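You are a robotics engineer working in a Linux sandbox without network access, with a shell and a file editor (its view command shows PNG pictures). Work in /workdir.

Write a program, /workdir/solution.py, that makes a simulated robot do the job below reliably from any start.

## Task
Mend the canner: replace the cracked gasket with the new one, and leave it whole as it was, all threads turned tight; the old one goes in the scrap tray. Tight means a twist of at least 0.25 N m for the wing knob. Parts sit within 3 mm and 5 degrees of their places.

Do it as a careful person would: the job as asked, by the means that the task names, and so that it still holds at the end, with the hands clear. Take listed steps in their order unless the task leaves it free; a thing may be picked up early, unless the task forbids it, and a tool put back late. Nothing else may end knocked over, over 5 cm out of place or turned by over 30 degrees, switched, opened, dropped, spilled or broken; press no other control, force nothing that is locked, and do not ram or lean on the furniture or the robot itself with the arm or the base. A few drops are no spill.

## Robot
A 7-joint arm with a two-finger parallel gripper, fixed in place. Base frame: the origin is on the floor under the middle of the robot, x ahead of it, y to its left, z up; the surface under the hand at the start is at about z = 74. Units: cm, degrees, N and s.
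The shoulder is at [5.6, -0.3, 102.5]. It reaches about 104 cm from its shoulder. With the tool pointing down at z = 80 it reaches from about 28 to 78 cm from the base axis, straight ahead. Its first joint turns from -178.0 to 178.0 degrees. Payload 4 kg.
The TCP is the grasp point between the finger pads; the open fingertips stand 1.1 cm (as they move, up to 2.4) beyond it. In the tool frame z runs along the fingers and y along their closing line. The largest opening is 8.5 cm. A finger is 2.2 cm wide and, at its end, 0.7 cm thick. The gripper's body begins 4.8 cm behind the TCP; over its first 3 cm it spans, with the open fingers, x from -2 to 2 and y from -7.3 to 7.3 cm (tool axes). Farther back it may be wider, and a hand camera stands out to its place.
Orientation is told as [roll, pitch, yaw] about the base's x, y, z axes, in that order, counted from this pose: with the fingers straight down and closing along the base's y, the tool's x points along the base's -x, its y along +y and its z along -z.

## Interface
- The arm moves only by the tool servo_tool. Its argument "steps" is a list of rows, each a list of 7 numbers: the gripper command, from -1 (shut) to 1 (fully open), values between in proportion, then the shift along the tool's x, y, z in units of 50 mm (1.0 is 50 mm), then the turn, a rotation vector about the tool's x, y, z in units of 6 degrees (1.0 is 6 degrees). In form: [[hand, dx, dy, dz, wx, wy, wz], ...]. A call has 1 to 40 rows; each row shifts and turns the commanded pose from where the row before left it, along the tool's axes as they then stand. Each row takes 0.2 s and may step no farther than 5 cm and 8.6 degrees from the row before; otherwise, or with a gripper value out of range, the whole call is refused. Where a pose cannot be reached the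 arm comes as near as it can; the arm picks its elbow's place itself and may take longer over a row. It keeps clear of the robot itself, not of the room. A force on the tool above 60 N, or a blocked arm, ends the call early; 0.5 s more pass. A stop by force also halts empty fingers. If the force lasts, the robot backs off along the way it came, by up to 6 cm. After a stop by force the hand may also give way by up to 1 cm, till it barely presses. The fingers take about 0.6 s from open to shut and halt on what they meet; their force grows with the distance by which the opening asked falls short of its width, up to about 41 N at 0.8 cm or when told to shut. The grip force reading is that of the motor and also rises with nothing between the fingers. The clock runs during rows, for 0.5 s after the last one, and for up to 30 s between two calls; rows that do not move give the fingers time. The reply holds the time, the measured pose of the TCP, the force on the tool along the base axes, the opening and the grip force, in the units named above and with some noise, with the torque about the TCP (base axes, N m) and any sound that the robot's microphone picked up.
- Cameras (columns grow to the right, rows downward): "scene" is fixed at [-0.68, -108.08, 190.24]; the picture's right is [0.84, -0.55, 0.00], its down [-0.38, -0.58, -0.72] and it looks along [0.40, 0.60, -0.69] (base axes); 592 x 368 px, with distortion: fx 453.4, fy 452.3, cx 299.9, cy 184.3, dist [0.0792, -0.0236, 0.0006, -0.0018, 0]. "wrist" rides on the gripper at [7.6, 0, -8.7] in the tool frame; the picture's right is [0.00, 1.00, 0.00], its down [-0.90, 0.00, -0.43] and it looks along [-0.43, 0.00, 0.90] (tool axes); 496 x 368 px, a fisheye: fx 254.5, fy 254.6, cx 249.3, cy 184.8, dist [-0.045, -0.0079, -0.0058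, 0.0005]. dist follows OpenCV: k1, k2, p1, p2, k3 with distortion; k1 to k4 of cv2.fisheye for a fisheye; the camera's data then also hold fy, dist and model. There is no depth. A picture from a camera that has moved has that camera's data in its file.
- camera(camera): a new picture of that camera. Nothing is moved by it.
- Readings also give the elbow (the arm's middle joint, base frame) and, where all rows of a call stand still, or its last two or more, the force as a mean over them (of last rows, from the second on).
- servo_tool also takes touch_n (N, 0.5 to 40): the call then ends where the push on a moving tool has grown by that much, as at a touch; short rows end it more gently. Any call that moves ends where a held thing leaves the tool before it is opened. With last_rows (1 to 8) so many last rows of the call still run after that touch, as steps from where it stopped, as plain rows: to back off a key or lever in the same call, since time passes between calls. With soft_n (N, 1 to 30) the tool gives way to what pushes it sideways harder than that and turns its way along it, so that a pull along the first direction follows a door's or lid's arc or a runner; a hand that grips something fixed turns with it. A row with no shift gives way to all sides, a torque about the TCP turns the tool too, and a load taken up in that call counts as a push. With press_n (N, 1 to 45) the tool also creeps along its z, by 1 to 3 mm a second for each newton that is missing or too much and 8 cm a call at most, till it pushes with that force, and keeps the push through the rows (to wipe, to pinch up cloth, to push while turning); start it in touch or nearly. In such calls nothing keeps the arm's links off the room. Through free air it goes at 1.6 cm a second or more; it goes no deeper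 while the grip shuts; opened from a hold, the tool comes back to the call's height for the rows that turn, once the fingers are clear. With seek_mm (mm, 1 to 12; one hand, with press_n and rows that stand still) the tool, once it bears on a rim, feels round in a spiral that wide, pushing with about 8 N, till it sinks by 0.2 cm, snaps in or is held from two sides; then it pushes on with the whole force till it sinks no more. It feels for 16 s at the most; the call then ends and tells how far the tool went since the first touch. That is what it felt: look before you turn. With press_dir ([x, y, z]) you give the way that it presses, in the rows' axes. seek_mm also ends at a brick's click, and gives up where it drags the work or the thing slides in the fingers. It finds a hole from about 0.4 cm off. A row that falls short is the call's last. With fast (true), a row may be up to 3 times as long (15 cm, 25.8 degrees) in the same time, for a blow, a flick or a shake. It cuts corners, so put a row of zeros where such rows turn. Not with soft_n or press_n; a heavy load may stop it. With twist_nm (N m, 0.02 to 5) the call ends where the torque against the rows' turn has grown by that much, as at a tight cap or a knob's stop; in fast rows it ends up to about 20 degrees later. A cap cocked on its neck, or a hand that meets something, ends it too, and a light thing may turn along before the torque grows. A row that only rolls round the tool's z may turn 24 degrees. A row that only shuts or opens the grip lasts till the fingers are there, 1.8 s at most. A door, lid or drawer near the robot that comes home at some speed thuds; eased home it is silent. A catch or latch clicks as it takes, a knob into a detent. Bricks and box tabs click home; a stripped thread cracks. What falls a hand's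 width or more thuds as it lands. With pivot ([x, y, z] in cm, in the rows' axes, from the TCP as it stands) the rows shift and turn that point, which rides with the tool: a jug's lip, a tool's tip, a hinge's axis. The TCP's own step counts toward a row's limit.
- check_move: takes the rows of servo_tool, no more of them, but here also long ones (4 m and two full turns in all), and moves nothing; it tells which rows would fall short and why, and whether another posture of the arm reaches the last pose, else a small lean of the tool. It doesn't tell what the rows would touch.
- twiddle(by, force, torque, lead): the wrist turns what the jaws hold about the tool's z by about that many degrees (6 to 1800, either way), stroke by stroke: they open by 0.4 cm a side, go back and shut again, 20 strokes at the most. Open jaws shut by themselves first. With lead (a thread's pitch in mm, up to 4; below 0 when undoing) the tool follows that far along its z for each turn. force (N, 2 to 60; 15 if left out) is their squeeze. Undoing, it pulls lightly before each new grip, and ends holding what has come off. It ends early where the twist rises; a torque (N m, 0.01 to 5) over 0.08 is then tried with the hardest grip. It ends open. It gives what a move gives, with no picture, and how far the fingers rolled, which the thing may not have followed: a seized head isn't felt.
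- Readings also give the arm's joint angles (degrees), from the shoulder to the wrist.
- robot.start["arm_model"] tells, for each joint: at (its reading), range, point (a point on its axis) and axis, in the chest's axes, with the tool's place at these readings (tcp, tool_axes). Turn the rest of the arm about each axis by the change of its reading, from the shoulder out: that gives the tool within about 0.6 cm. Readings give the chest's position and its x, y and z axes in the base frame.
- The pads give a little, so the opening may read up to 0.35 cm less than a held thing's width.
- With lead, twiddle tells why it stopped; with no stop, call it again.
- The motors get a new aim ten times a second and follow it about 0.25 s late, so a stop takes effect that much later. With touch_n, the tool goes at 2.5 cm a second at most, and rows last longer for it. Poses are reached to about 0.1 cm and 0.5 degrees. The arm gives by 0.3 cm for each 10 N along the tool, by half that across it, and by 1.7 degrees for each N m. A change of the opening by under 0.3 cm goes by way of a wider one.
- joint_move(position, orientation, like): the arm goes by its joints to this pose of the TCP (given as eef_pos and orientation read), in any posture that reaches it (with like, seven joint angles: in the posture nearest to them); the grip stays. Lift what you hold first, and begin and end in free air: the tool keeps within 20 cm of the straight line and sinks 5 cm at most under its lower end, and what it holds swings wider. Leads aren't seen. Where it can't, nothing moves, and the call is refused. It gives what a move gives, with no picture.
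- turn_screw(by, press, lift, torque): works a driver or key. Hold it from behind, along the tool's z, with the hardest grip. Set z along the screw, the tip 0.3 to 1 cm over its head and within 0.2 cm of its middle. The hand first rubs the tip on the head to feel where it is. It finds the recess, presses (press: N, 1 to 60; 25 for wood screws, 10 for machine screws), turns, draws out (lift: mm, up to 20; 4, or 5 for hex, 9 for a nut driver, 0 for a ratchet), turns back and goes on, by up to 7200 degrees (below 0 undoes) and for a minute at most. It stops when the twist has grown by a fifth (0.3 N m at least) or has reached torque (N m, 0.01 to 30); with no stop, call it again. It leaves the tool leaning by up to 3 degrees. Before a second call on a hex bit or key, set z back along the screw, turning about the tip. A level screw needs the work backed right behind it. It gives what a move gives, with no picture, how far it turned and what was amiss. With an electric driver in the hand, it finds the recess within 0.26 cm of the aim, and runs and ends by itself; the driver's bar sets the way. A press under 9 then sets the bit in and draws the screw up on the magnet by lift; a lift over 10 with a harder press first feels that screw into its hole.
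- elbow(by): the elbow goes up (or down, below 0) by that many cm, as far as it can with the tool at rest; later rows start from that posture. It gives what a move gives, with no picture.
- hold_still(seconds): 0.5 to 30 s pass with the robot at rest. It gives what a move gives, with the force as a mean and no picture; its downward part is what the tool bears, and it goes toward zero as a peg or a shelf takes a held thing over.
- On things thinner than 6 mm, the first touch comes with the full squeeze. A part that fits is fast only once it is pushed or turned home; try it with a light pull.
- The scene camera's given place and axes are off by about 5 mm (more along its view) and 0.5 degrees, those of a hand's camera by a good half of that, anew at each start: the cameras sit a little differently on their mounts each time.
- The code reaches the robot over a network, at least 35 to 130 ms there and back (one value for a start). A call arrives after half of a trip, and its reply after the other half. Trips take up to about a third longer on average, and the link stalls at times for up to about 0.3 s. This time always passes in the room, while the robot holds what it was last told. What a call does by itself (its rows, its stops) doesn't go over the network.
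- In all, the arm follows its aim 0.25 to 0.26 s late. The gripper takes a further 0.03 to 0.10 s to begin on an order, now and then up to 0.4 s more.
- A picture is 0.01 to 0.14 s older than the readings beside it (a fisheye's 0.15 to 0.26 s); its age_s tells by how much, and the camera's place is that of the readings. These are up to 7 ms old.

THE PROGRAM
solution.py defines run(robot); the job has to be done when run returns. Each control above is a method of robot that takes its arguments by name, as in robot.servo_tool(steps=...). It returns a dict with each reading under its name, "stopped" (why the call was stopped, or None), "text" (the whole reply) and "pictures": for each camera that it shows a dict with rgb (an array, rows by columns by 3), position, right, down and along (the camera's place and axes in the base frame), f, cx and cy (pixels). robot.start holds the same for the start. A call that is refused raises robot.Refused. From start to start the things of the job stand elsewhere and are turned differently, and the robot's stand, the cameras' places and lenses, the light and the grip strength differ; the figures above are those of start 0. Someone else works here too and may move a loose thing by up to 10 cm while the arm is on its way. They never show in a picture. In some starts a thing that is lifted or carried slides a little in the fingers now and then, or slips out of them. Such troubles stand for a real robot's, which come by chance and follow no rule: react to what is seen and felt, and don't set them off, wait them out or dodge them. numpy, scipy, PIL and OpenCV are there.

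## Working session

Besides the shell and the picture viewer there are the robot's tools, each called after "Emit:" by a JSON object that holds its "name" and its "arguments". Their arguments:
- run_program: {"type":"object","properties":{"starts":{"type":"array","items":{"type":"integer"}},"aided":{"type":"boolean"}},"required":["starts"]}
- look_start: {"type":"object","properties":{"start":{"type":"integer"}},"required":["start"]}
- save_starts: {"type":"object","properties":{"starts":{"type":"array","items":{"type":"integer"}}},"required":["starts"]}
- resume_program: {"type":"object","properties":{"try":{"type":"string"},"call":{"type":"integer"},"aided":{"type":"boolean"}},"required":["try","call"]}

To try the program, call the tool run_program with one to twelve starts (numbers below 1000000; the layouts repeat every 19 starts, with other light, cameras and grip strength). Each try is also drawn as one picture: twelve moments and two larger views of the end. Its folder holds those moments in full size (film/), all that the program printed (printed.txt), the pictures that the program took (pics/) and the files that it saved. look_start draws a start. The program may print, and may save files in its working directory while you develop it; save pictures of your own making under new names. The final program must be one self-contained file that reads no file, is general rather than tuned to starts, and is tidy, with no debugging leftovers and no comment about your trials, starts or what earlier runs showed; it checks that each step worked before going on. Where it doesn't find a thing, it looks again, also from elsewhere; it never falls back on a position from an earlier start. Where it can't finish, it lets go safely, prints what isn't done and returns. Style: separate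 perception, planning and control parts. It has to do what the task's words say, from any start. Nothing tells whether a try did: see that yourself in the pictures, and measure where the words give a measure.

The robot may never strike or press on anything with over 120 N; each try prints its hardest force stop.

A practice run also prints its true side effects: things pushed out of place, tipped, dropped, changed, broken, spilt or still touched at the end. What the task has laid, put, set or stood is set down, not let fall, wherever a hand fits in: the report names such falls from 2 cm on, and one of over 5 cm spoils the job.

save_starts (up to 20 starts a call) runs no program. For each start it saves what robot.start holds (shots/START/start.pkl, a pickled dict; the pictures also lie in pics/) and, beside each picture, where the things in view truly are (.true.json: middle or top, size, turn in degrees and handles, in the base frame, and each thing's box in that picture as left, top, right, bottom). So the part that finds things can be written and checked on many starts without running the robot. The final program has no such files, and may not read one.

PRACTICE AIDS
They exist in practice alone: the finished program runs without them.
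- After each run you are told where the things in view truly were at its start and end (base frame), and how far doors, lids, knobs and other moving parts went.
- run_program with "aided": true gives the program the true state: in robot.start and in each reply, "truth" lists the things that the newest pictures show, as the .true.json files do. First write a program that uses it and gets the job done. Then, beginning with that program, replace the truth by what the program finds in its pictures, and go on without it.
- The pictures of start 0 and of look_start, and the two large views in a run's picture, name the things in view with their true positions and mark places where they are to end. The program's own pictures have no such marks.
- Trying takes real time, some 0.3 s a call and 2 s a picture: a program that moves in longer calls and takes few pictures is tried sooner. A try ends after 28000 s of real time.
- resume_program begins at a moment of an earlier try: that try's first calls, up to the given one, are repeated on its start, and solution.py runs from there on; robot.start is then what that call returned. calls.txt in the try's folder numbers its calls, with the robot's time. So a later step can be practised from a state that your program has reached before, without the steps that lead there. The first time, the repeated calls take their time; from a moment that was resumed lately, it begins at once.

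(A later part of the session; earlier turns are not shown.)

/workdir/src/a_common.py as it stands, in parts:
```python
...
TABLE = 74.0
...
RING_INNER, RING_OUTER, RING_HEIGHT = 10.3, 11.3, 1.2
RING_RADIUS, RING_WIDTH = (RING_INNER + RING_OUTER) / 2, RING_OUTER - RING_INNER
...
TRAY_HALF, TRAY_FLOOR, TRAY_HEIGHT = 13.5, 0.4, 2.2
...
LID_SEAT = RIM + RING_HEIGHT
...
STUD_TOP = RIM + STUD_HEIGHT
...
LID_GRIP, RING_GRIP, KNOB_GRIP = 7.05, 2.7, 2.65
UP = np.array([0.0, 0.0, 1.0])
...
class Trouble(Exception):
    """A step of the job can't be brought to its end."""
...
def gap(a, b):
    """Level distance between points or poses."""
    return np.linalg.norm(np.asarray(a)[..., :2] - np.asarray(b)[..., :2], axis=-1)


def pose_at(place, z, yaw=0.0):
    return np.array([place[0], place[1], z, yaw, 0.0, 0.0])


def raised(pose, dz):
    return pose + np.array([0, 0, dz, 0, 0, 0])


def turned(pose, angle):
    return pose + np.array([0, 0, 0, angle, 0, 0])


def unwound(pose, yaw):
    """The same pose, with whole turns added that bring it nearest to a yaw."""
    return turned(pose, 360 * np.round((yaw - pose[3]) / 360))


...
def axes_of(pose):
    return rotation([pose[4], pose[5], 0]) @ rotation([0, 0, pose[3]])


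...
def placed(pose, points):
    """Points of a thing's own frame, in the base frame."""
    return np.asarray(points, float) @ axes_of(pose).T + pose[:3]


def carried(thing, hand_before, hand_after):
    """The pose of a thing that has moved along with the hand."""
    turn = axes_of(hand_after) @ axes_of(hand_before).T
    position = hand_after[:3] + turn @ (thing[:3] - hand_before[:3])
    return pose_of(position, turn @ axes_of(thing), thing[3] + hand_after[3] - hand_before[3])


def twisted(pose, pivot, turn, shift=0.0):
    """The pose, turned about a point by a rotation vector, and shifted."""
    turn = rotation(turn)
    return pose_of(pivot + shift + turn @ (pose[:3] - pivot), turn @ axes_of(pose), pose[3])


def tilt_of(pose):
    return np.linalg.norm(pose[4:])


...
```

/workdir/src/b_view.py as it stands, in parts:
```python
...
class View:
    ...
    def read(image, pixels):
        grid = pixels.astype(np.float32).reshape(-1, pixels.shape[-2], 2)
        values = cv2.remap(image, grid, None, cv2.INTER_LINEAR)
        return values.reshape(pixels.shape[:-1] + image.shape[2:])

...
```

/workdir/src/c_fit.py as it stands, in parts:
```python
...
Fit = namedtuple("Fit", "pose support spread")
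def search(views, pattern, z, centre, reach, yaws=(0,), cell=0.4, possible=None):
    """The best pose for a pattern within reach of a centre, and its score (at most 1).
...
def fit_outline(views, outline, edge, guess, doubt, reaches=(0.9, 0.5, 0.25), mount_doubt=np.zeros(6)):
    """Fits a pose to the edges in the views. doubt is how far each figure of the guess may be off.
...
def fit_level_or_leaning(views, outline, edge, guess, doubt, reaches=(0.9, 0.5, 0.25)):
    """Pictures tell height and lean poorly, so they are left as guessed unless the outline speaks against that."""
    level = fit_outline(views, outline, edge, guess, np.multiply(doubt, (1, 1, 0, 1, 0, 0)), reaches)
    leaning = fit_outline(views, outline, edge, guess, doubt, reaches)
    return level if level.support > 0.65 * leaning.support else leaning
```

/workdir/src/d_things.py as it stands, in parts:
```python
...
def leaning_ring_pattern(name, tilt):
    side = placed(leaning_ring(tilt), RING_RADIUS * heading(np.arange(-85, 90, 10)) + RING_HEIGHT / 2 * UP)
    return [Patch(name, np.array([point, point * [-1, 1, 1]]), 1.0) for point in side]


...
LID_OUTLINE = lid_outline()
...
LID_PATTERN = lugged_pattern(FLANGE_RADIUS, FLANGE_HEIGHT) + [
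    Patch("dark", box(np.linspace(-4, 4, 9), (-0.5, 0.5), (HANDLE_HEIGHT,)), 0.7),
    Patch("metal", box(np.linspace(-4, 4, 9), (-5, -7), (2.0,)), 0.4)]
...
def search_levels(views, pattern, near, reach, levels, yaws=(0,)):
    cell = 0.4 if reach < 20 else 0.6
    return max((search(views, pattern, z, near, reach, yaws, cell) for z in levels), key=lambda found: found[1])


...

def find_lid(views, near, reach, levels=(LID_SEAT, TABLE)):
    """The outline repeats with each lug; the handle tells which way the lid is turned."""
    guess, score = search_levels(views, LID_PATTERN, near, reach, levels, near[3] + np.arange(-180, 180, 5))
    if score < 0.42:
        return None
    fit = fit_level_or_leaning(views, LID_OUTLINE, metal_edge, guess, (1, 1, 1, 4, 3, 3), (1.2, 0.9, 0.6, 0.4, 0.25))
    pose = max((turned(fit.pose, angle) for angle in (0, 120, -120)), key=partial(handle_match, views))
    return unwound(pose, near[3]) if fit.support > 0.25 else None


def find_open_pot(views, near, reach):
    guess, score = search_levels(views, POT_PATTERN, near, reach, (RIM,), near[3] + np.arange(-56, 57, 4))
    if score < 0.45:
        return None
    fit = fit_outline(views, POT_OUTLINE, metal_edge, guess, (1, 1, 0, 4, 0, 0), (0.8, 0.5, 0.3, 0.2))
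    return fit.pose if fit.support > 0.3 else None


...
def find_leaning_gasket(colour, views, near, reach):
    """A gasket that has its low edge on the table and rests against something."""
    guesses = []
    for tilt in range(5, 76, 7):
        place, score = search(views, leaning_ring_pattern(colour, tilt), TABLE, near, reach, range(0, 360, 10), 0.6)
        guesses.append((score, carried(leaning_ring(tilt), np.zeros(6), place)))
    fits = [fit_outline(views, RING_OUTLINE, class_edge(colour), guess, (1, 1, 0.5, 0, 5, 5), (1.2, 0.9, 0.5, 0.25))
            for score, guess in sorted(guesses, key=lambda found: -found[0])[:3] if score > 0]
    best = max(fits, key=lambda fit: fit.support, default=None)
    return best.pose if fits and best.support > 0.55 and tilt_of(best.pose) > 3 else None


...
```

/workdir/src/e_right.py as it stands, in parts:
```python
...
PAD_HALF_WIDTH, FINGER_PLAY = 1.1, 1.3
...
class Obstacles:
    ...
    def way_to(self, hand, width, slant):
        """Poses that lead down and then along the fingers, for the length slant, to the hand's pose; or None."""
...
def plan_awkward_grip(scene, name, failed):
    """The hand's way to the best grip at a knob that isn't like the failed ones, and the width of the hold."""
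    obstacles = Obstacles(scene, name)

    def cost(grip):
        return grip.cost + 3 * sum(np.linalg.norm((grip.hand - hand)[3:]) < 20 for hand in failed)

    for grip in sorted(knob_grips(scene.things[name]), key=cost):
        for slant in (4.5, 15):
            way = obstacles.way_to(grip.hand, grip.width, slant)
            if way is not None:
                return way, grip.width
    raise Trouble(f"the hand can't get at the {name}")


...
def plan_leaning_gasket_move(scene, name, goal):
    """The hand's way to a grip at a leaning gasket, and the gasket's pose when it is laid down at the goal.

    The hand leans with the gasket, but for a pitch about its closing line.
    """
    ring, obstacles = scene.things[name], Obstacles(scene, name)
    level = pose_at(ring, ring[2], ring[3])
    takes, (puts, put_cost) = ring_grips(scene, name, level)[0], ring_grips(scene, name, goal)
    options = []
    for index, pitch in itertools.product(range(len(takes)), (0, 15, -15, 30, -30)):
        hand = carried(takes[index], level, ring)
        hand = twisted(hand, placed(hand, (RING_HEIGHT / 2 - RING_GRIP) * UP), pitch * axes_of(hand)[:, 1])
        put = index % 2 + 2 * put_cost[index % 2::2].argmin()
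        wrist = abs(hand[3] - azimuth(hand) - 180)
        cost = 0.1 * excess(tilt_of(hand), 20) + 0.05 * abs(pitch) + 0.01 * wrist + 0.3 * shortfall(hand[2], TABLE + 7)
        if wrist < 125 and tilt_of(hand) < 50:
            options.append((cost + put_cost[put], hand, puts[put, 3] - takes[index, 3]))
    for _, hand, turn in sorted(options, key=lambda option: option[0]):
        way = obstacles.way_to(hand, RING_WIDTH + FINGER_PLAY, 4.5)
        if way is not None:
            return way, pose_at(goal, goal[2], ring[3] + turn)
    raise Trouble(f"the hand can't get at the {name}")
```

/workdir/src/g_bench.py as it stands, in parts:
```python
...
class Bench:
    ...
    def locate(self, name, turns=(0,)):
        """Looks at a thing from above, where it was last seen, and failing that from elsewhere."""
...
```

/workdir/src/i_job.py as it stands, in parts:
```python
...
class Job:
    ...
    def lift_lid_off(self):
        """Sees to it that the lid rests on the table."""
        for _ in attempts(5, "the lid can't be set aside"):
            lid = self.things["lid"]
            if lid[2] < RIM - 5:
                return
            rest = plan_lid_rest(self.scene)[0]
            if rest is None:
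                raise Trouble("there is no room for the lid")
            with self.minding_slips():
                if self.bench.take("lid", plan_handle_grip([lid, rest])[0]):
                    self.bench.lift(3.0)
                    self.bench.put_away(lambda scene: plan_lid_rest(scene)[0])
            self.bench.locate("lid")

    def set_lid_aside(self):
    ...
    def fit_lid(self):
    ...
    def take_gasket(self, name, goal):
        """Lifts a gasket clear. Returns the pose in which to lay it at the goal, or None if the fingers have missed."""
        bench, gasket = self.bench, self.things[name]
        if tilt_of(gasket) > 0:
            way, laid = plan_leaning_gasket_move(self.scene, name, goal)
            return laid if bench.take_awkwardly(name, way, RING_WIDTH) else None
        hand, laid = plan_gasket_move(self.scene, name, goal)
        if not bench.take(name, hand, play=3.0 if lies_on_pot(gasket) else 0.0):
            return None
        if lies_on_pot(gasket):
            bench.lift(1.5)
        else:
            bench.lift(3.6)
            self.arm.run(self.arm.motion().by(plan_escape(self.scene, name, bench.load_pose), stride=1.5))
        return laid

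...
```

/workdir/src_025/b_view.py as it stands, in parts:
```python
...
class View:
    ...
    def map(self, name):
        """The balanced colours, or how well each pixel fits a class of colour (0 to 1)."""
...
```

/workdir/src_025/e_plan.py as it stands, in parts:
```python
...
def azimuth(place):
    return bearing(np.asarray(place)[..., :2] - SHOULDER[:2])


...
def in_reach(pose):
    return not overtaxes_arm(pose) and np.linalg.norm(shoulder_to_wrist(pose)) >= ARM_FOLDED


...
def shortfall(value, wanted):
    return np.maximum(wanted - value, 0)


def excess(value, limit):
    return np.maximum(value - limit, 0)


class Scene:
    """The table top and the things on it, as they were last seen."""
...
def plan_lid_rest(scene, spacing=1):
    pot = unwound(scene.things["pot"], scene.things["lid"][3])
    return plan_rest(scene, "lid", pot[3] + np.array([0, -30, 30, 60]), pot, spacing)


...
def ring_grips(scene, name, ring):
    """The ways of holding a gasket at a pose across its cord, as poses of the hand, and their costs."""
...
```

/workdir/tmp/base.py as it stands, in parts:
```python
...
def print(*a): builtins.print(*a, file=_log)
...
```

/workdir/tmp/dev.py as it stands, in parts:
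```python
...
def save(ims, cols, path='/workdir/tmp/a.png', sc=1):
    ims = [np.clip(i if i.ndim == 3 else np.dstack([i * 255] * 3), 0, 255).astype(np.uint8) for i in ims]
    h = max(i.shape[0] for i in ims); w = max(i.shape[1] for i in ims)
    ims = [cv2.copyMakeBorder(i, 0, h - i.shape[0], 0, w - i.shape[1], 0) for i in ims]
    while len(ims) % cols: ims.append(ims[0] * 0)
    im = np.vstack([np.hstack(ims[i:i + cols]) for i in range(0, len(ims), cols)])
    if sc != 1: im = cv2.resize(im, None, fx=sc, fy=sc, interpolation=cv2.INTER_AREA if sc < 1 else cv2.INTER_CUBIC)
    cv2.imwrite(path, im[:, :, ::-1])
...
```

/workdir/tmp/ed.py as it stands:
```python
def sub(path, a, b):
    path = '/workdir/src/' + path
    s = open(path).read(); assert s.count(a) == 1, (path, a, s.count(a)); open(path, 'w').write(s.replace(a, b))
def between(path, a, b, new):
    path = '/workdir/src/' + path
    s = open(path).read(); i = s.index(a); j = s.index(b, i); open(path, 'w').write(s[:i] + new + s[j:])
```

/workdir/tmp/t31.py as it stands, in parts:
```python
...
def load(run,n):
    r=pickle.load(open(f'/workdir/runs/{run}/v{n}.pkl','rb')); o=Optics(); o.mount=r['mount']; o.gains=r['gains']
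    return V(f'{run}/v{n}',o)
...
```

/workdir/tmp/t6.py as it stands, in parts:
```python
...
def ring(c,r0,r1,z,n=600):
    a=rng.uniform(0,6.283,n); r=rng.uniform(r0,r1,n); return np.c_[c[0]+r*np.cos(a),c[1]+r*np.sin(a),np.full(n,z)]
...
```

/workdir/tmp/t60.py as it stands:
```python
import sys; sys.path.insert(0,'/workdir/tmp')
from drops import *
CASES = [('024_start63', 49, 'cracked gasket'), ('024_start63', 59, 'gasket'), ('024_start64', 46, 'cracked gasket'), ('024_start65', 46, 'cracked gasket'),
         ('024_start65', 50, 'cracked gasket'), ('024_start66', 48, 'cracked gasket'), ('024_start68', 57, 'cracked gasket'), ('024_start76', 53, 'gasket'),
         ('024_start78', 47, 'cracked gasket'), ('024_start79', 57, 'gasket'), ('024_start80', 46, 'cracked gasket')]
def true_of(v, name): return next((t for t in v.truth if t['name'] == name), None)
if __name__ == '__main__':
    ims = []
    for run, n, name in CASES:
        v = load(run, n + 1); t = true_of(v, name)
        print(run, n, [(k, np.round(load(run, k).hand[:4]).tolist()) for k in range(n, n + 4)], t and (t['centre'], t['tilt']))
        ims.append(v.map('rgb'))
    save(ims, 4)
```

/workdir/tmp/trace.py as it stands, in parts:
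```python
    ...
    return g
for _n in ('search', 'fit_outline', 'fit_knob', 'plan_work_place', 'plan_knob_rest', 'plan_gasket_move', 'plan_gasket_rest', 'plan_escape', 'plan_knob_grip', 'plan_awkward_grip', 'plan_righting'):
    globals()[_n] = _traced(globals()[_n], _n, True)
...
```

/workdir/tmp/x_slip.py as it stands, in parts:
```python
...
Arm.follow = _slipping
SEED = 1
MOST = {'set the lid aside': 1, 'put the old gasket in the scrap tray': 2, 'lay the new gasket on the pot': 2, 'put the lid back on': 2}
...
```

```bash
cd /workdir/tmp && cat > t63.py <<'E'
# plans for the leaning gaskets, and the askew lid
from t60 import *
for run, n, name in CASES:
    k = n + 1 if name != 'gasket' else n + 2
    v = load(run, k); t = true_of(v, name); own = 'new gasket' if name == 'gasket' else 'old gasket'
    sts = [pickle.load(open(f, 'rb')) for f in glob.glob(f'/workdir/runs/{run}/state*.pkl')]
    st = next(s for s in sts if s['left'] == (2 if name == 'gasket' else 3))
    scene = Scene(st['maps'][1], st['maps'][0], st['things'])
    near = pose_at(v.hand, LID_SEAT if gap(v.hand, scene.things['pot']) < 6 else TABLE)
    find = find_old_gasket if own == 'old gasket' else partial(find_gasket, 'red')
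    p = find([v], near, 2); p2 = find([v], near, 14)
    print(run, t['centre'], t['tilt'], 'near', p, 'far', p2)
    p = p2 if p is None else p
    if tilt_of(p) == 0: continue
    scene.things[own] = p; t0 = time.time()
    goal = scene.things['pot'] if name == 'gasket' else raised(scene.things['tray'], TRAY_FLOOR)
    try:
        way, laid = plan_leaning_gasket_move(scene, own, goal); end = carried(way[-1], p, laid)
        print('     take', way[-1], 'put', end, 'wrist', round(end[3] - azimuth(end) - 180), in_reach(end), f'{time.time() - t0:.1f}s')
    except Trouble as e: print('     ', e)
v = load('024_start77', 62); print(find_lid([v], pose_at((55.8, -12.7), LID_SEAT, -85), 2), true_of(v, 'canner lid'))
E
timeout 400 python3 t63.py
```

```text
024_start63 [43.2, -2.6, 75.7] 6 near [43.27 -2.47 75.09 70.    4.54 -2.78] far [43.27 -2.47 75.09 70.    4.54 -2.78]
     take [ 41.25   7.92  78.53 190.     4.54  -2.78] put [ 47.18 -25.27  77.1  150.    -0.     0.  ] wrist 1 True 0.1s
024_start63 [42.4, 29.5, 84.2] 63 near [ 42.52  30.05  83.77 350.    61.89 -11.62] far [ 42.52  30.05  83.77 350.    61.89 -11.62]
     take [ 52.71  25.61  84.23 252.63  33.57  -1.28] put [ 50.48  30.04  89.92 210.   -15.    25.98] wrist -4 False 0.1s
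024_start64 [53.7, -25.3, 78.9] 23 near [ 53.5  -25.38  78.39 100.    -5.26  23.29] far [ 53.5  -25.38  78.39 100.    -5.26  23.29]
     take [ 48.34 -33.25  84.34 140.    -5.26  23.29] put [ 40.13 -42.99  77.1   60.    -0.    -0.  ] wrist -69 True 0.1s
024_start65 [38.8, -43.0, 76.3] 7 near [ 38.71 -42.93  75.67  40.     7.92   0.14] far [ 38.71 -42.91  75.65  60.     7.6    0.24]
     take [ 45.66 -35.1   79.46 140.     7.92   0.14] put [ 45.59 -43.39  77.1  140.     0.     0.  ] wrist 7 True 0.1s
024_start65 [39.0, -49.5, 75.9] 5 near [ 38.9  -49.39  75.3   60.     5.29  -0.79] far [ 38.9  -49.39  75.3   60.     5.29  -0.79]
     take [ 45.8  -41.41  78.85 140.     5.29  -0.79] put [ 45.59 -43.39  77.1  140.    -0.    -0.  ] wrist 7 True 0.1s
024_start66 [54.0, -18.9, 84.0] 60 near None far [ 54.13 -18.43  83.6  350.    58.59 -12.14]
     take [ 43.18 -17.92  85.44  79.54  29.04  -6.93] put [ 38.92 -49.29  76.82 110.   -28.19 -10.26] wrist -14 True 0.1s
024_start68 [49.6, -29.1, 82.1] 41 near [ 49.73 -28.73  81.66 350.    39.1  -10.12] far [ 49.74 -28.71  81.6  350.    38.89  -9.96]
     take [ 38.64 -29.33  82.25  88.67  24.02 -10.19] put [ 37.74 -47.8   77.03 120.   -12.99  -7.5 ] wrist -4 True 0.1s
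024_start76 [40.5, 16.2, 82.6] 47 near None far [40.51 16.85 82.17  0.   47.23  0.02]
     take [ 51.33  14.51  83.2  262.09  17.56   5.08] put [ 48.01  23.61  89.92 220.   -19.28  22.98] wrist 11 True 0.1s
024_start78 [49.7, 27.3, 88.4] 2 near [50.02 29.06 87.5  25.34  0.    0.  ] far [50.02 29.06 87.5  25.34  0.    0.  ]
024_start79 [49.9, 4.7, 83.5] 55 near None far [ 50.31   4.37  83.25 240.   -27.09 -47.69]
     take [ 54.48  14.41  85.56 150.1  -12.1  -21.7 ] put [ 59.08   9.69  89.92 190.    -5.21  29.54] wrist 0 False 0.1s
024_start80 [49.7, -13.8, 78.3] 20 near [ 48.76 -13.81  77.93  40.     9.91   7.24] far [ 49.57 -13.49  77.93 100.     3.89  22.15]
     take [ 56.07  -6.04  81.12 140.     9.91   7.24] put [ 48.38 -30.6   77.1  140.    -0.    -0.  ] wrist -4 True 0.1s
None {'name': 'canner lid', 'centre': [57.0, -13.3, 94.6], 'size': [26.2, 26.7, 8.5], 'yaw': -85.0, 'tilt': 11, 'foot_top_z': [87.1, 102.1]}
```

```bash
cd /workdir && PYTHONPATH=tmp python3 - <<'E'
from ed import *
between('e_right.py', '''    takes, (puts, put_cost) = ring_grips(scene, name, level)[0]''', '''    raise Trouble(f"the hand can't get at the {name}")
''' if False else '''    for _, hand, turn in sorted(options''', '''    takes, (puts, put_cost) = ring_grips(scene, name, level)[0], ring_grips(scene, name, goal)
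    options = []
    for take, pitch in itertools.product(range(len(takes)), (0, 15, -15, 30, -30)):
        hand = carried(takes[take], level, ring)
        hand = twisted(hand, placed(hand, (RING_HEIGHT / 2 - RING_GRIP) * UP), pitch * axes_of(hand)[:, 1])
        wrist = abs(hand[3] - azimuth(hand) - 180)
        cost = 0.1 * excess(tilt_of(hand), 20) + 0.05 * abs(pitch) + 0.01 * wrist + 0.3 * shortfall(hand[2], TABLE + 7)
        if wrist < 125 and tilt_of(hand) < 50:
            options.append((cost, take, hand))
''')
s = open('src/e_right.py').read(); i = s.index('    for _, hand, turn in sorted(options')
open('src/e_right.py', 'w').write(s[:i] + '''    for _, take, hand in sorted(options, key=lambda option: option[0]):
        way = obstacles.way_to(hand, RING_WIDTH + FINGER_PLAY, 4.5)
        for put in np.argsort(put_cost) if way is not None else ():
            laid = pose_at(goal, goal[2], ring[3] + puts[put, 3] - takes[take, 3])
            same_side = (take + put) % 2 == 0
            if same_side and np.isfinite(put_cost[put]) and in_reach(raised(carried(hand, ring, laid), 3)):
                return way, laid
    raise Trouble(f"the hand can't get at the {name}")
''')
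sub('d_things.py', '''        place, score = search(views, leaning_ring_pattern(colour, tilt), TABLE, near, reach, range(0, 360, 10), 0.6)
''', '''        pattern = leaning_ring_pattern(colour, tilt)
        place, score = search(views, pattern, TABLE, near, max(reach, 6), range(0, 360, 10), cell=0.6)
''')
sub('i_job.py', '''        bench, gasket = self.bench, self.things[name]
        if tilt_of(gasket) > 0:
''', '''        bench, gasket = self.bench, self.things[name]
        if tilt_of(gasket) > 0:
            gasket = bench.locate(name, (-90, 0, 90))
        if tilt_of(gasket) > 0:
''')
E
cd tmp; timeout 300 python3 t63.py | grep -E "take|start80|can't"; cat > t64.py <<'E'
from t60 import *
near = pose_at((55.8, -12.7), LID_SEAT, -85); ims = []
for ns in ([62], [63], [62, 63], [71], [72]):
    vs = [load('024_start77', n) for n in ns]; print(ns, vs[0].hand)
    for z in (LID_SEAT, STUD_TOP):
        guess, score = search_levels(vs, LID_PATTERN, near, 14, (z,), near[3] + np.arange(-180, 180, 5))
        for doubt, reaches in (((1, 1, 1, 4, 3, 3), (1.2, 0.9, 0.6, 0.4, 0.25)), ((1, 1, 1, 4, 6, 6), (1.8, 1.5, 1.2, 0.9, 0.6, 0.4, 0.25))):
            f = fit_outline(vs, LID_OUTLINE, metal_edge, guess, doubt, reaches); print('   ', z, guess[:4], round(score, 2), f.pose, round(f.support, 2))
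    if len(ns) == 1: ims.append(vs[0].map('rgb'))
save(ims, 4)
E
python3 t64.py
```

```text
     take [ 41.24   7.9   78.55 190.     4.66  -2.91] put [ 47.18 -25.27  77.1  150.    -0.    -0.  ] wrist 1 True 0.1s
     take [ 52.71  25.62  84.23 252.64  33.59  -1.27] put [ 48.85  29.08  89.92 200.   -10.26  28.19] wrist -14 True 0.1s
     take [ 48.36 -33.24  84.38 140.    -5.33  23.38] put [ 40.13 -42.99  77.1   60.    -0.     0.  ] wrist -69 True 0.1s
     take [ 45.59 -35.12  79.6  140.     7.97  -0.63] put [ 45.59 -43.39  77.1  140.    -0.     0.  ] wrist 7 True 0.1s
     take [ 45.74 -41.44  78.97 140.     5.54  -1.38] put [ 45.59 -43.39  77.1  140.     0.     0.  ] wrist 7 True 0.1s
     take [ 43.18 -17.92  85.44  79.54  29.04  -6.93] put [ 38.92 -49.29  76.82 110.   -28.19 -10.26] wrist -14 True 0.1s
     take [ 38.64 -29.31  82.23  88.69  23.79 -10.04] put [ 37.74 -47.8   77.03 120.   -12.99  -7.5 ] wrist -4 True 0.1s
     take [ 30.06  17.05  85.95 262.09  17.56   5.08] put [ 39.42  42.03  89.92 190.    -5.21  29.54] wrist -41 True 0.1s
     take [ 54.45  14.55  85.22 149.82 -13.49 -21.95] put [ 55.43   8.75  89.92 210.   -15.    25.98] wrist 20 True 0.1s
024_start80 [49.7, -13.8, 78.3] 20 near [ 49.5  -13.7   77.75  50.     7.65  20.59] far [ 49.57 -13.49  77.93 100.     3.89  22.15]
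     take [ 45.17 -23.45  80.93 150.     7.65  20.59] put [ 33.17 -45.82  77.1  130.     0.     0.  ] wrist 9 True 0.1s
[62] [ 54.19 -16.91 102.89  70.6    0.03   0.09]
    88.7 [ 55.  -15.5  88.7 -90. ] 0.39 [ 55.13 -15.32  88.37 -85.67  -5.12   4.44] 0.24
    88.7 [ 55.  -15.5  88.7 -90. ] 0.39 [ 55.17 -15.27  88.7  -85.84  -5.15   5.94] 0.27
    90.6 [ 55.  -15.5  90.6 -85. ] 0.44 [ 55.55 -15.27  90.39 -87.12   2.24   3.7 ] 0.18
    90.6 [ 55.  -15.5  90.6 -85. ] 0.44 [ 54.58 -14.82  89.81 -84.55   3.86  -9.62] 0.19
[63] [ 54.21 -16.88 102.84 250.8   -0.09   0.03]
    88.7 [ 55.8 -15.5  88.7 -80. ] 0.47 [ 55.7  -14.96  88.2  -81.6    0.11  -2.61] 0.15
    88.7 [ 55.8 -15.5  88.7 -80. ] 0.47 [ 55.86 -13.97  89.76 -80.91  -2.3   -9.76] 0.27
    90.6 [ 55.8 -13.1  90.6 -85. ] 0.52 [ 56.22 -13.03  91.   -85.11   4.49   0.24] 0.47
    90.6 [ 55.8 -13.1  90.6 -85. ] 0.52 [ 56.16 -12.94  90.67 -85.3    7.03  -1.39] 0.46
[62, 63] [ 54.19 -16.91 102.89  70.6    0.03   0.09]
    88.7 [ 55.4 -15.5  88.7 -80. ] 0.44 [ 55.09 -15.17  88.51 -79.78  -1.14  -6.74] 0.14
    88.7 [ 55.4 -15.5  88.7 -80. ] 0.44 [ 53.89 -14.75  89.84 -75.97  -0.15 -24.82] 0.23
    90.6 [ 55.8 -13.1  90.6 -85. ] 0.46 [ 55.91 -12.71  90.28 -85.68   9.32  -4.83] 0.91
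    90.6 [ 55.8 -13.1  90.6 -85. ] 0.46 [ 55.91 -12.71  90.28 -85.68   9.36  -4.86] 0.91
[71] [ 42.03  -2.96 120.07 180.18  -0.02 -24.9 ]
    88.7 [ 55.4 -12.7  88.7 -90. ] 0.57 [ 55.81 -12.73  90.29 -85.77   9.05  -4.11] 0.88
    88.7 [ 55.4 -12.7  88.7 -90. ] 0.57 [ 55.82 -12.76  90.33 -85.69   9.73  -3.88] 0.9
    90.6 [ 55.  -12.7  90.6 -90. ] 0.59 [ 55.8  -12.72  90.33 -85.77   9.21  -3.99] 0.88
    90.6 [ 55.  -12.7  90.6 -90. ] 0.59 [ 55.82 -12.76  90.38 -85.68   9.95  -3.73] 0.89
[72] [ 42.01  18.06 120.04 180.3    0.13 -24.9 ]
    88.7 [ 55.  -13.9  88.7 -90. ] 0.5 [ 55.93 -12.81  89.98 -88.85   7.62  -2.49] 0.65
    88.7 [ 55.  -13.9  88.7 -90. ] 0.5 [ 55.9  -14.49  89.33 -84.59  13.91  -4.51] 0.69
    90.6 [ 54.6 -13.5  90.6 -85. ] 0.54 [ 54.43 -12.13  93.37 -82.93   4.61   0.83] 0.41
    90.6 [ 54.6 -13.5  90.6 -85. ] 0.54 [ 54.54 -11.72  93.8  -85.13   5.3    2.89] 0.45
```

View /workdir/tmp/a.png

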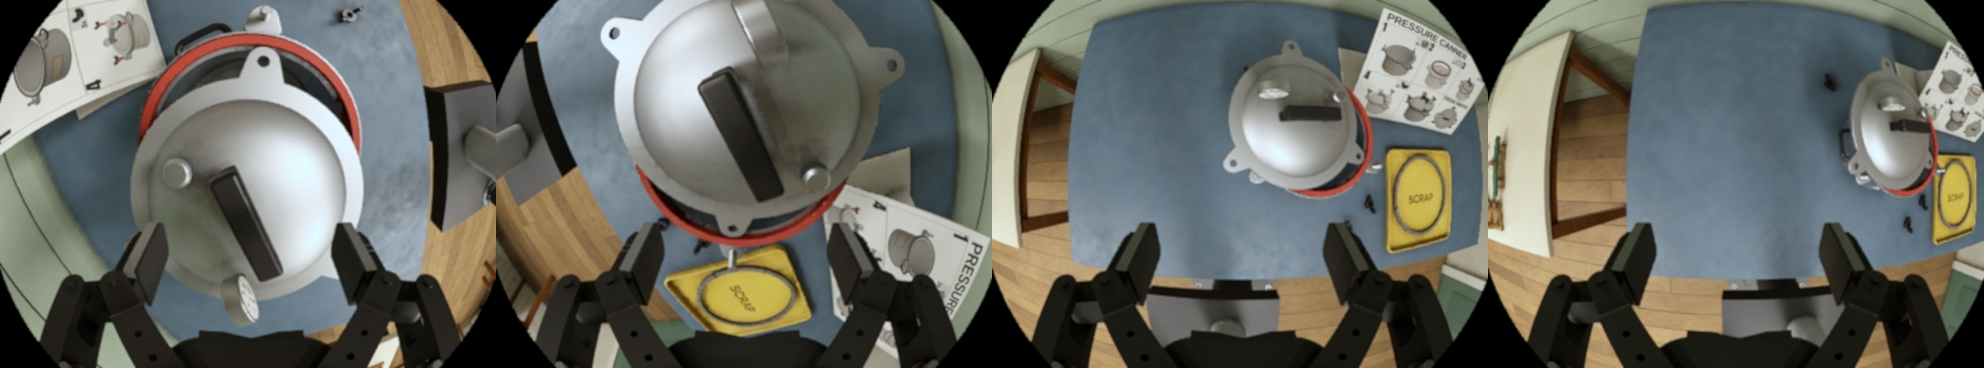

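```bash
cd /workdir && PYTHONPATH=tmp python3 - <<'E'
from ed import *
between('d_things.py', 'def find_lid(', 'def find_open_pot', '''def fit_lid(views, near, reach, levels):
    guess, score = search_levels(views, LID_PATTERN, near, reach, levels, near[3] + np.arange(-180, 180, 5))
    if score < 0.42:
        return Fit(guess, 0.0, None)
    return fit_level_or_leaning(views, LID_OUTLINE, metal_edge, guess, (1, 1, 1, 4, 3, 3), (1.2, 0.9, 0.6, 0.4, 0.25))


def find_lid(views, near, reach, levels=(LID_SEAT, TABLE)):
    """The outline repeats with each lug; the handle tells which way the lid is turned."""
    fit = fit_lid(views, near, reach, levels)
    if fit.support < 0.6:
        on_studs = fit_lid(views, near, reach, (STUD_TOP,))
        fit = on_studs if on_studs.support > 0.65 else fit
    pose = max((turned(fit.pose, angle) for angle in (0, 120, -120)), key=partial(handle_match, views))
    return unwound(pose, near[3]) if fit.support > 0.25 else None


''')
sub('i_job.py', '''plan_lid_rest(scene)[0])
            self.bench.locate("lid")
''', '''plan_lid_rest(scene)[0])
            self.bench.locate("lid", (-90, 90))
''')
sub('i_job.py', '''            self.bench.locate("lid")
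            self.lift_lid_off()''', '''            self.bench.locate("lid", (-90, 90))
            self.lift_lid_off()''')
E
grep -n "spread" src/*.py; sed -i 's/^SEED = 1/SEED = 1/' tmp/x_slip.py
sed -i "s/'plan_righting'):/'plan_righting', 'plan_leaning_gasket_move'):/" tmp/trace.py
cd tmp && python3 - <<'E'
from t60 import *
near = pose_at((55.8, -12.7), LID_SEAT, -85)
print(find_lid([load('024_start77', n) for n in (62, 63)], near, 2))
print(find_lid([load('024_start77', n) for n in (62, 63)], pose_at((30, 30), TABLE, 0), 2))
E
cd ..; ./build.sh dev tmp/x_slip.py
```

```text
src/c_fit.py:10:Fit = namedtuple("Fit", "pose support spread")
src/c_fit.py:121:    spread = np.zeros(12)
src/c_fit.py:122:    spread[free] = np.sqrt(np.diag(np.linalg.inv(normal)))
src/c_fit.py:124:    return Fit(state[:6], support, spread[:6])
src/d_things.py:74:    """Points spread through a convex shape, its corners among them."""
[ 55.91 -12.71  90.28 -85.72   9.22  -4.8 ]
None
2293 solution.py
```

Emit:
{"name": "run_program", "arguments": {"starts": [63,64,65,66,68,76,77,78,79,80,62,67], "aided": true}}

```text
start 63: the program ran to its end; ended at 1174 s after 518 calls; force stops 0; side effects: canner knob0 on the floor; picture: runs/027_start63/film.png
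truly, at the start (base frame, cm): canner pot middle [72.5, 12.9, 82.3], turned -102.0 degrees; gasket middle [40.6, 12.7, 74.6], turned -180.0 degrees; canner lid middle [72.5, 12.9, 92.9], turned -102.0 degrees; wing knob middle [84.1, 10.3, 91.0], turned -102.0 degrees; wing knob middle [67.0, 26.0, 91.0], turned -102.0 degrees; wing knob middle [62.0, 3.3, 91.0], turned -102.0 degrees; cracked gasket middle [71.0, 13.2, 88.1], turned -102.0 degrees; canner scrap top [41.5, -34.6, 74.4], turned -88.0 degrees
truly, at the end (base frame, cm): canner pot middle [45.5, 38.7, 82.3], turned -102.0 degrees; gasket middle [43.9, 39.1, 88.1], turned -157.0 degrees; canner lid middle [57.3, 23.6, 84.8], turned -109.0 degrees; wing knob middle [28.0, 57.1, 75.4], turned -67.0 degrees; wing knob middle [35.9, -7.0, 75.4], turned 158.0 degrees; cracked gasket middle [41.6, -34.7, 75.0], turned 172.0 degrees; canner scrap top [41.8, -34.2, 74.4], turned -88.0 degrees
Stopped: the lid can't be found. Not done: put the lid back on.

start 64: the program ran to its end; ended at 1164 s after 497 calls; force stops 0; side effects: none; picture: runs/027_start64/film.png
truly, at the start (base frame, cm): canner pot middle [75.7, -0.7, 82.3], turned -78.0 degrees; gasket middle [39.8, 18.6, 74.6], turned 141.0 degrees; canner lid middle [75.8, -0.7, 92.9], turned -78.0 degrees; wing knob middle [87.3, 1.8, 91.0], turned -78.0 degrees; wing knob middle [65.2, 8.9, 91.0], turned -78.0 degrees; wing knob middle [70.2, -13.8, 91.0], turned -78.0 degrees; cracked gasket middle [74.3, -1.1, 88.1], turned -78.0 degrees; canner scrap top [49.2, -48.2, 74.4], turned -85.0 degrees
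truly, at the end (base frame, cm): canner pot middle [60.9, 2.2, 82.3], turned -38.0 degrees; gasket middle [59.9, 0.9, 88.1], turned 107.0 degrees; canner lid middle [60.8, 2.2, 92.9], turned -38.0 degrees; wing knob middle [63.9, 23.1, 75.4], turned 68.0 degrees; wing knob middle [54.4, 31.0, 75.4], turned -22.0 degrees; wing knob middle [60.0, -21.1, 75.4], turned -112.0 degrees; cracked gasket middle [49.3, -48.1, 75.0], turned -71.0 degrees; canner scrap top [49.1, -48.4, 74.4], turned -85.0 degrees
The gasket is replaced, the knobs are tight and the canner is back in its place.

start 65: the program ran to its end; ended at 1133 s after 475 calls; force stops 0; side effects: none; picture: runs/027_start65/film.png
truly, at the start (base frame, cm): canner pot middle [70.5, -3.0, 82.3], turned -110.0 degrees; gasket middle [37.5, 12.1, 74.6], turned 176.0 degrees; canner lid middle [70.6, -3.0, 92.9], turned -110.0 degrees; wing knob middle [81.7, -7.1, 91.0], turned -110.0 degrees; wing knob middle [66.9, 10.8, 91.0], turned -110.0 degrees; wing knob middle [58.8, -11.0, 91.0], turned -110.0 degrees; cracked gasket middle [69.1, -2.4, 88.1], turned -110.0 degrees; canner scrap top [38.5, -51.5, 74.4], turned -91.0 degrees
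truly, at the end (base frame, cm): canner pot middle [59.3, -4.1, 82.3], turned -130.0 degrees; gasket middle [58.1, -3.2, 88.1], turned -164.0 degrees; canner lid middle [59.3, -4.0, 92.9], turned -130.0 degrees; wing knob middle [50.0, -27.2, 75.4], turned 68.0 degrees; wing knob middle [40.1, 33.0, 75.4], turned -157.0 degrees; wing knob middle [36.6, -18.7, 75.4], turned 23.0 degrees; cracked gasket middle [38.8, -51.5, 75.0], turned 178.0 degrees; canner scrap top [38.5, -51.5, 74.4], turned -91.0 degrees
The gasket is replaced, the knobs are tight and the canner is back in its place.

start 66: the program ran to its end; ended at 830 s after 342 calls; force stops 0; side effects: none; picture: runs/027_start66/film.png
truly, at the start (base frame, cm): canner pot middle [74.4, 1.9, 82.3], turned -91.0 degrees; gasket middle [42.4, 13.5, 74.6], turned -117.0 degrees; canner lid middle [74.4, 1.9, 92.9], turned -91.0 degrees; wing knob middle [86.3, 1.7, 91.0], turned -91.0 degrees; wing knob middle [66.4, 13.6, 91.0], turned -91.0 degrees; wing knob middle [66.0, -9.6, 91.0], turned -91.0 degrees; cracked gasket middle [72.9, 1.9, 88.1], turned -91.0 degrees; canner scrap top [49.0, -46.4, 74.4], turned -97.0 degrees
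truly, at the end (base frame, cm): canner pot middle [57.5, -8.4, 82.3], turned -71.0 degrees; gasket middle [23.2, 2.4, 74.6], turned -128.0 degrees; canner lid middle [43.2, 8.9, 78.9], turned -72.0 degrees; wing knob middle [68.0, 9.1, 75.4], turned 23.0 degrees; wing knob middle [63.8, 12.6, 75.1], turned 81.0 degrees; wing knob middle [38.0, -22.9, 75.4], turned -112.0 degrees; cracked gasket middle [48.0, -47.1, 75.0], turned -93.0 degrees; canner scrap top [49.1, -46.4, 74.4], turned -97.0 degrees
Stopped: the hand can't get at the new gasket. Not done: lay the new gasket on the pot; put the lid back on.

start 68: the program ran to its end; ended at 987 s after 375 calls; force stops 0; side effects: none; picture: runs/027_start68/film.png
truly, at the start (base frame, cm): canner pot middle [71.1, -1.3, 82.3], turned -92.0 degrees; gasket middle [39.2, 25.1, 74.6], turned 52.0 degrees; canner lid middle [71.1, -1.3, 92.9], turned -92.0 degrees; wing knob middle [83.0, -1.7, 91.0], turned -92.0 degrees; wing knob middle [63.3, 10.6, 91.0], turned -92.0 degrees; wing knob middle [62.5, -12.6, 91.0], turned -92.0 degrees; cracked gasket middle [69.6, -1.2, 88.1], turned -92.0 degrees; canner scrap top [47.3, -43.0, 74.4], turned -111.0 degrees
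truly, at the end (base frame, cm): canner pot middle [55.7, -10.9, 82.3], turned -92.0 degrees; gasket middle [39.2, 25.1, 74.6], turned 52.0 degrees; canner lid middle [66.4, 16.3, 78.2], turned -122.0 degrees; wing knob middle [36.0, 7.2, 75.4], turned 68.0 degrees; wing knob middle [32.1, -23.1, 75.4], turned -111.0 degrees; cracked gasket middle [52.3, -34.5, 76.4], turned 82.0 degrees; canner scrap top [47.3, -43.1, 74.4], turned -111.0 degrees
Stopped: the old gasket can't be found. Not done: put the old gasket in the scrap tray; lay the new gasket on the pot; put the lid back on.

start 76: the program ran to its end; ended at 920 s after 381 calls; force stops 0; side effects: none; picture: runs/027_start76/film.png
truly, at the start (base frame, cm): canner pot middle [75.1, -3.7, 82.3], turned -66.0 degrees; gasket middle [41.5, 3.2, 74.6], turned -163.0 degrees; canner lid middle [75.1, -3.7, 92.9], turned -66.0 degrees; wing knob middle [85.9, 1.2, 91.0], turned -66.0 degrees; wing knob middle [62.8, 3.5, 91.0], turned -66.0 degrees; wing knob middle [72.4, -17.7, 91.0], turned -66.0 degrees; cracked gasket middle [73.7, -4.3, 88.1], turned -66.0 degrees; canner scrap top [42.6, -47.9, 74.4], turned -90.0 degrees
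truly, at the end (base frame, cm): canner pot middle [41.6, 31.6, 82.3], turned -66.0 degrees; gasket middle [41.5, 3.2, 74.6], turned -163.0 degrees; canner lid middle [73.7, 11.3, 77.7], turned 165.0 degrees; wing knob middle [62.1, 32.9, 75.4], turned -23.0 degrees; wing knob middle [58.1, -7.1, 75.4], turned 157.0 degrees; wing knob middle [36.1, -15.0, 75.4], turned -23.0 degrees; cracked gasket middle [40.2, 30.9, 88.1], turned -66.0 degrees; canner scrap top [42.6, -47.9, 74.4], turned -90.0 degrees
Stopped: the lid can't be found. Not done: set the lid aside; put the old gasket in the scrap tray; lay the new gasket on the pot; put the lid back on.

start 77: the program ran to its end; ended at 1298 s after 497 calls; force stops 0; side effects: none; picture: runs/027_start77/film.png
truly, at the start (base frame, cm): canner pot middle [72.4, -10.1, 82.3], turned -85.0 degrees; gasket middle [41.1, 3.5, 74.6], turned -108.0 degrees; canner lid middle [72.5, -10.1, 92.9], turned -85.0 degrees; wing knob middle [84.3, -9.0, 91.0], turned -85.0 degrees; wing knob middle [63.2, 0.7, 91.0], turned -85.0 degrees; wing knob middle [65.3, -22.4, 91.0], turned -85.0 degrees; cracked gasket middle [70.9, -10.2, 88.1], turned -85.0 degrees; canner scrap top [40.9, -54.2, 74.4], turned -87.0 degrees
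truly, at the end (base frame, cm): canner pot middle [49.6, 29.0, 82.3], turned -85.0 degrees; canner lid middle [49.5, 29.1, 92.9], turned -85.0 degrees; wing knob middle [54.0, -13.0, 75.4], turned 158.0 degrees; wing knob middle [27.9, 39.1, 75.4], turned -67.0 degrees; wing knob middle [38.1, -15.0, 75.4], turned -22.0 degrees; cracked gasket middle [41.2, -54.2, 75.0], turned -160.0 degrees; canner scrap top [41.0, -54.3, 74.4], turned -86.0 degrees
The gasket is replaced, the knobs are tight and the canner is back in its place.

start 78: the program ran to its end; ended at 1143 s after 478 calls; force stops 0; side effects: none; picture: runs/027_start78/film.png
truly, at the start (base frame, cm): canner pot middle [70.8, 17.1, 82.3], turned -95.0 degrees; gasket middle [40.8, 4.2, 74.6], turned -174.0 degrees; canner lid middle [70.9, 17.1, 92.9], turned -95.0 degrees; wing knob middle [82.7, 16.1, 91.0], turned -95.0 degrees; wing knob middle [63.6, 29.3, 91.0], turned -95.0 degrees; wing knob middle [61.7, 6.2, 91.0], turned -95.0 degrees; cracked gasket middle [69.3, 17.2, 88.1], turned -95.0 degrees; canner scrap top [39.6, -43.3, 74.4], turned -88.0 degrees
truly, at the end (base frame, cm): canner pot middle [51.5, 29.0, 82.3], turned -95.0 degrees; gasket middle [50.0, 29.2, 88.1], turned -146.0 degrees; canner lid middle [64.5, 6.4, 83.4], turned -99.0 degrees; wing knob middle [34.0, 49.0, 75.4], turned -67.0 degrees; wing knob middle [30.0, 39.1, 75.4], turned -67.0 degrees; wing knob middle [48.0, -13.0, 75.4], turned 158.0 degrees; cracked gasket middle [39.8, -43.1, 75.0], turned -166.0 degrees; canner scrap top [39.6, -43.4, 74.4], turned -89.0 degrees
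Stopped: the lid can't be found. Not done: put the lid back on.

start 79: the program ran to its end; ended at 1120 s after 474 calls; force stops 0; side effects: none; picture: runs/027_start79/film.png
truly, at the start (base frame, cm): canner pot middle [73.6, -0.1, 82.3], turned -38.0 degrees; gasket middle [38.9, 17.0, 74.6], turned -97.0 degrees; canner lid middle [73.6, -0.1, 92.9], turned -38.0 degrees; wing knob middle [81.0, 9.2, 91.0], turned -38.0 degrees; wing knob middle [59.4, 0.7, 91.0], turned -38.0 degrees; wing knob middle [77.6, -13.7, 91.0], turned -38.0 degrees; cracked gasket middle [72.7, -1.3, 88.1], turned -38.0 degrees; canner scrap top [39.6, -51.9, 74.4], turned -97.0 degrees
truly, at the end (base frame, cm): canner pot middle [60.8, 0.1, 82.3], turned -38.0 degrees; gasket middle [59.8, -1.0, 88.1], turned -132.0 degrees; canner lid middle [60.8, 0.2, 92.9], turned -38.0 degrees; wing knob middle [64.1, 21.1, 75.4], turned 68.0 degrees; wing knob middle [56.1, 27.0, 75.4], turned -22.0 degrees; wing knob middle [56.1, -25.1, 75.4], turned -21.0 degrees; cracked gasket middle [39.6, -51.8, 75.0], turned -92.0 degrees; canner scrap top [39.5, -51.9, 74.4], turned -98.0 degrees
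The gasket is replaced, the knobs are tight and the canner is back in its place.

start 80: the program ran to its end; ended at 1014 s after 430 calls; force stops 0; side effects: none; picture: runs/027_start80/film.png
truly, at the start (base frame, cm): canner pot middle [73.5, 13.4, 82.3], turned -52.0 degrees; gasket middle [39.9, 34.8, 74.6], turned 95.0 degrees; canner lid middle [73.5, 13.4, 92.9], turned -52.0 degrees; wing knob middle [82.9, 20.7, 91.0], turned -52.0 degrees; wing knob middle [59.9, 17.4, 91.0], turned -52.0 degrees; wing knob middle [74.3, -0.8, 91.0], turned -52.0 degrees; cracked gasket middle [72.3, 12.4, 88.1], turned -52.0 degrees; canner scrap top [41.4, -38.8, 74.4], turned -86.0 degrees
truly, at the end (base frame, cm): canner pot middle [58.8, 12.2, 82.3], turned -31.0 degrees; gasket middle [57.9, 11.0, 88.2], turned 67.0 degrees; canner lid middle [58.8, 12.3, 93.0], turned -31.0 degrees; wing knob middle [60.0, 34.8, 75.4], turned 68.0 degrees; wing knob middle [32.0, 17.0, 75.4], turned 68.0 degrees; wing knob middle [58.2, -13.0, 75.4], turned -21.0 degrees; cracked gasket middle [41.4, -38.6, 75.0], turned -78.0 degrees; canner scrap top [41.4, -38.8, 74.4], turned -86.0 degrees
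The gasket is replaced, the knobs are tight and the canner is back in its place.

start 62: the program ran to its end; ended at 1060 s after 448 calls; force stops 0; side effects: none; picture: runs/027_start62/film.png
truly, at the start (base frame, cm): canner pot middle [64.1, 2.0, 82.3], turned -87.0 degrees; gasket middle [36.5, 12.2, 74.6], turned -88.0 degrees; canner lid middle [64.2, 2.0, 92.9], turned -87.0 degrees; wing knob middle [76.0, 2.6, 91.0], turned -87.0 degrees; wing knob middle [55.4, 13.2, 91.0], turned -87.0 degrees; wing knob middle [56.5, -10.0, 91.0], turned -87.0 degrees; cracked gasket middle [62.6, 1.9, 88.1], turned -87.0 degrees; canner scrap top [42.7, -54.1, 74.4], turned -113.0 degrees
truly, at the end (base frame, cm): canner pot middle [57.4, -4.9, 82.3], turned -87.0 degrees; gasket middle [55.9, -5.0, 88.1], turned -106.0 degrees; canner lid middle [57.3, -4.7, 92.9], turned -88.0 degrees; wing knob middle [66.0, -27.2, 75.4], turned -67.0 degrees; wing knob middle [38.2, 31.2, 75.4], turned 23.0 degrees; wing knob middle [48.1, -29.1, 75.4], turned -112.0 degrees; cracked gasket middle [42.9, -54.1, 75.0], turned -71.0 degrees; canner scrap top [43.5, -54.1, 74.4], turned -113.0 degrees
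The gasket is replaced, the knobs are tight and the canner is back in its place.

start 67: the program ran to its end; ended at 1083 s after 466 calls; force stops 0; side effects: none; picture: runs/027_start67/film.png
truly, at the start (base frame, cm): canner pot middle [70.2, -1.8, 82.3], turned -60.0 degrees; gasket middle [41.2, 33.1, 74.6], turned -163.0 degrees; canner lid middle [70.2, -1.7, 92.9], turned -60.0 degrees; wing knob middle [80.5, 4.2, 91.0], turned -60.0 degrees; wing knob middle [57.3, 4.2, 91.0], turned -60.0 degrees; wing knob middle [68.9, -15.9, 91.0], turned -60.0 degrees; cracked gasket middle [68.9, -2.5, 88.1], turned -60.0 degrees; canner scrap top [40.6, -41.0, 74.4], turned -97.0 degrees
truly, at the end (base frame, cm): canner pot middle [55.5, -10.7, 82.3], turned -80.0 degrees; gasket middle [54.0, -10.8, 88.1], turned 143.0 degrees; canner lid middle [55.6, -10.7, 92.9], turned -80.0 degrees; wing knob middle [44.0, 12.8, 75.4], turned 68.0 degrees; wing knob middle [34.2, 13.0, 75.4], turned -22.0 degrees; wing knob middle [32.1, -19.0, 75.4], turned -67.0 degrees; cracked gasket middle [40.5, -40.9, 75.0], turned -79.0 degrees; canner scrap top [40.6, -41.0, 74.4], turned -97.0 degrees
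The gasket is replaced, the knobs are tight and the canner is back in its place.
```

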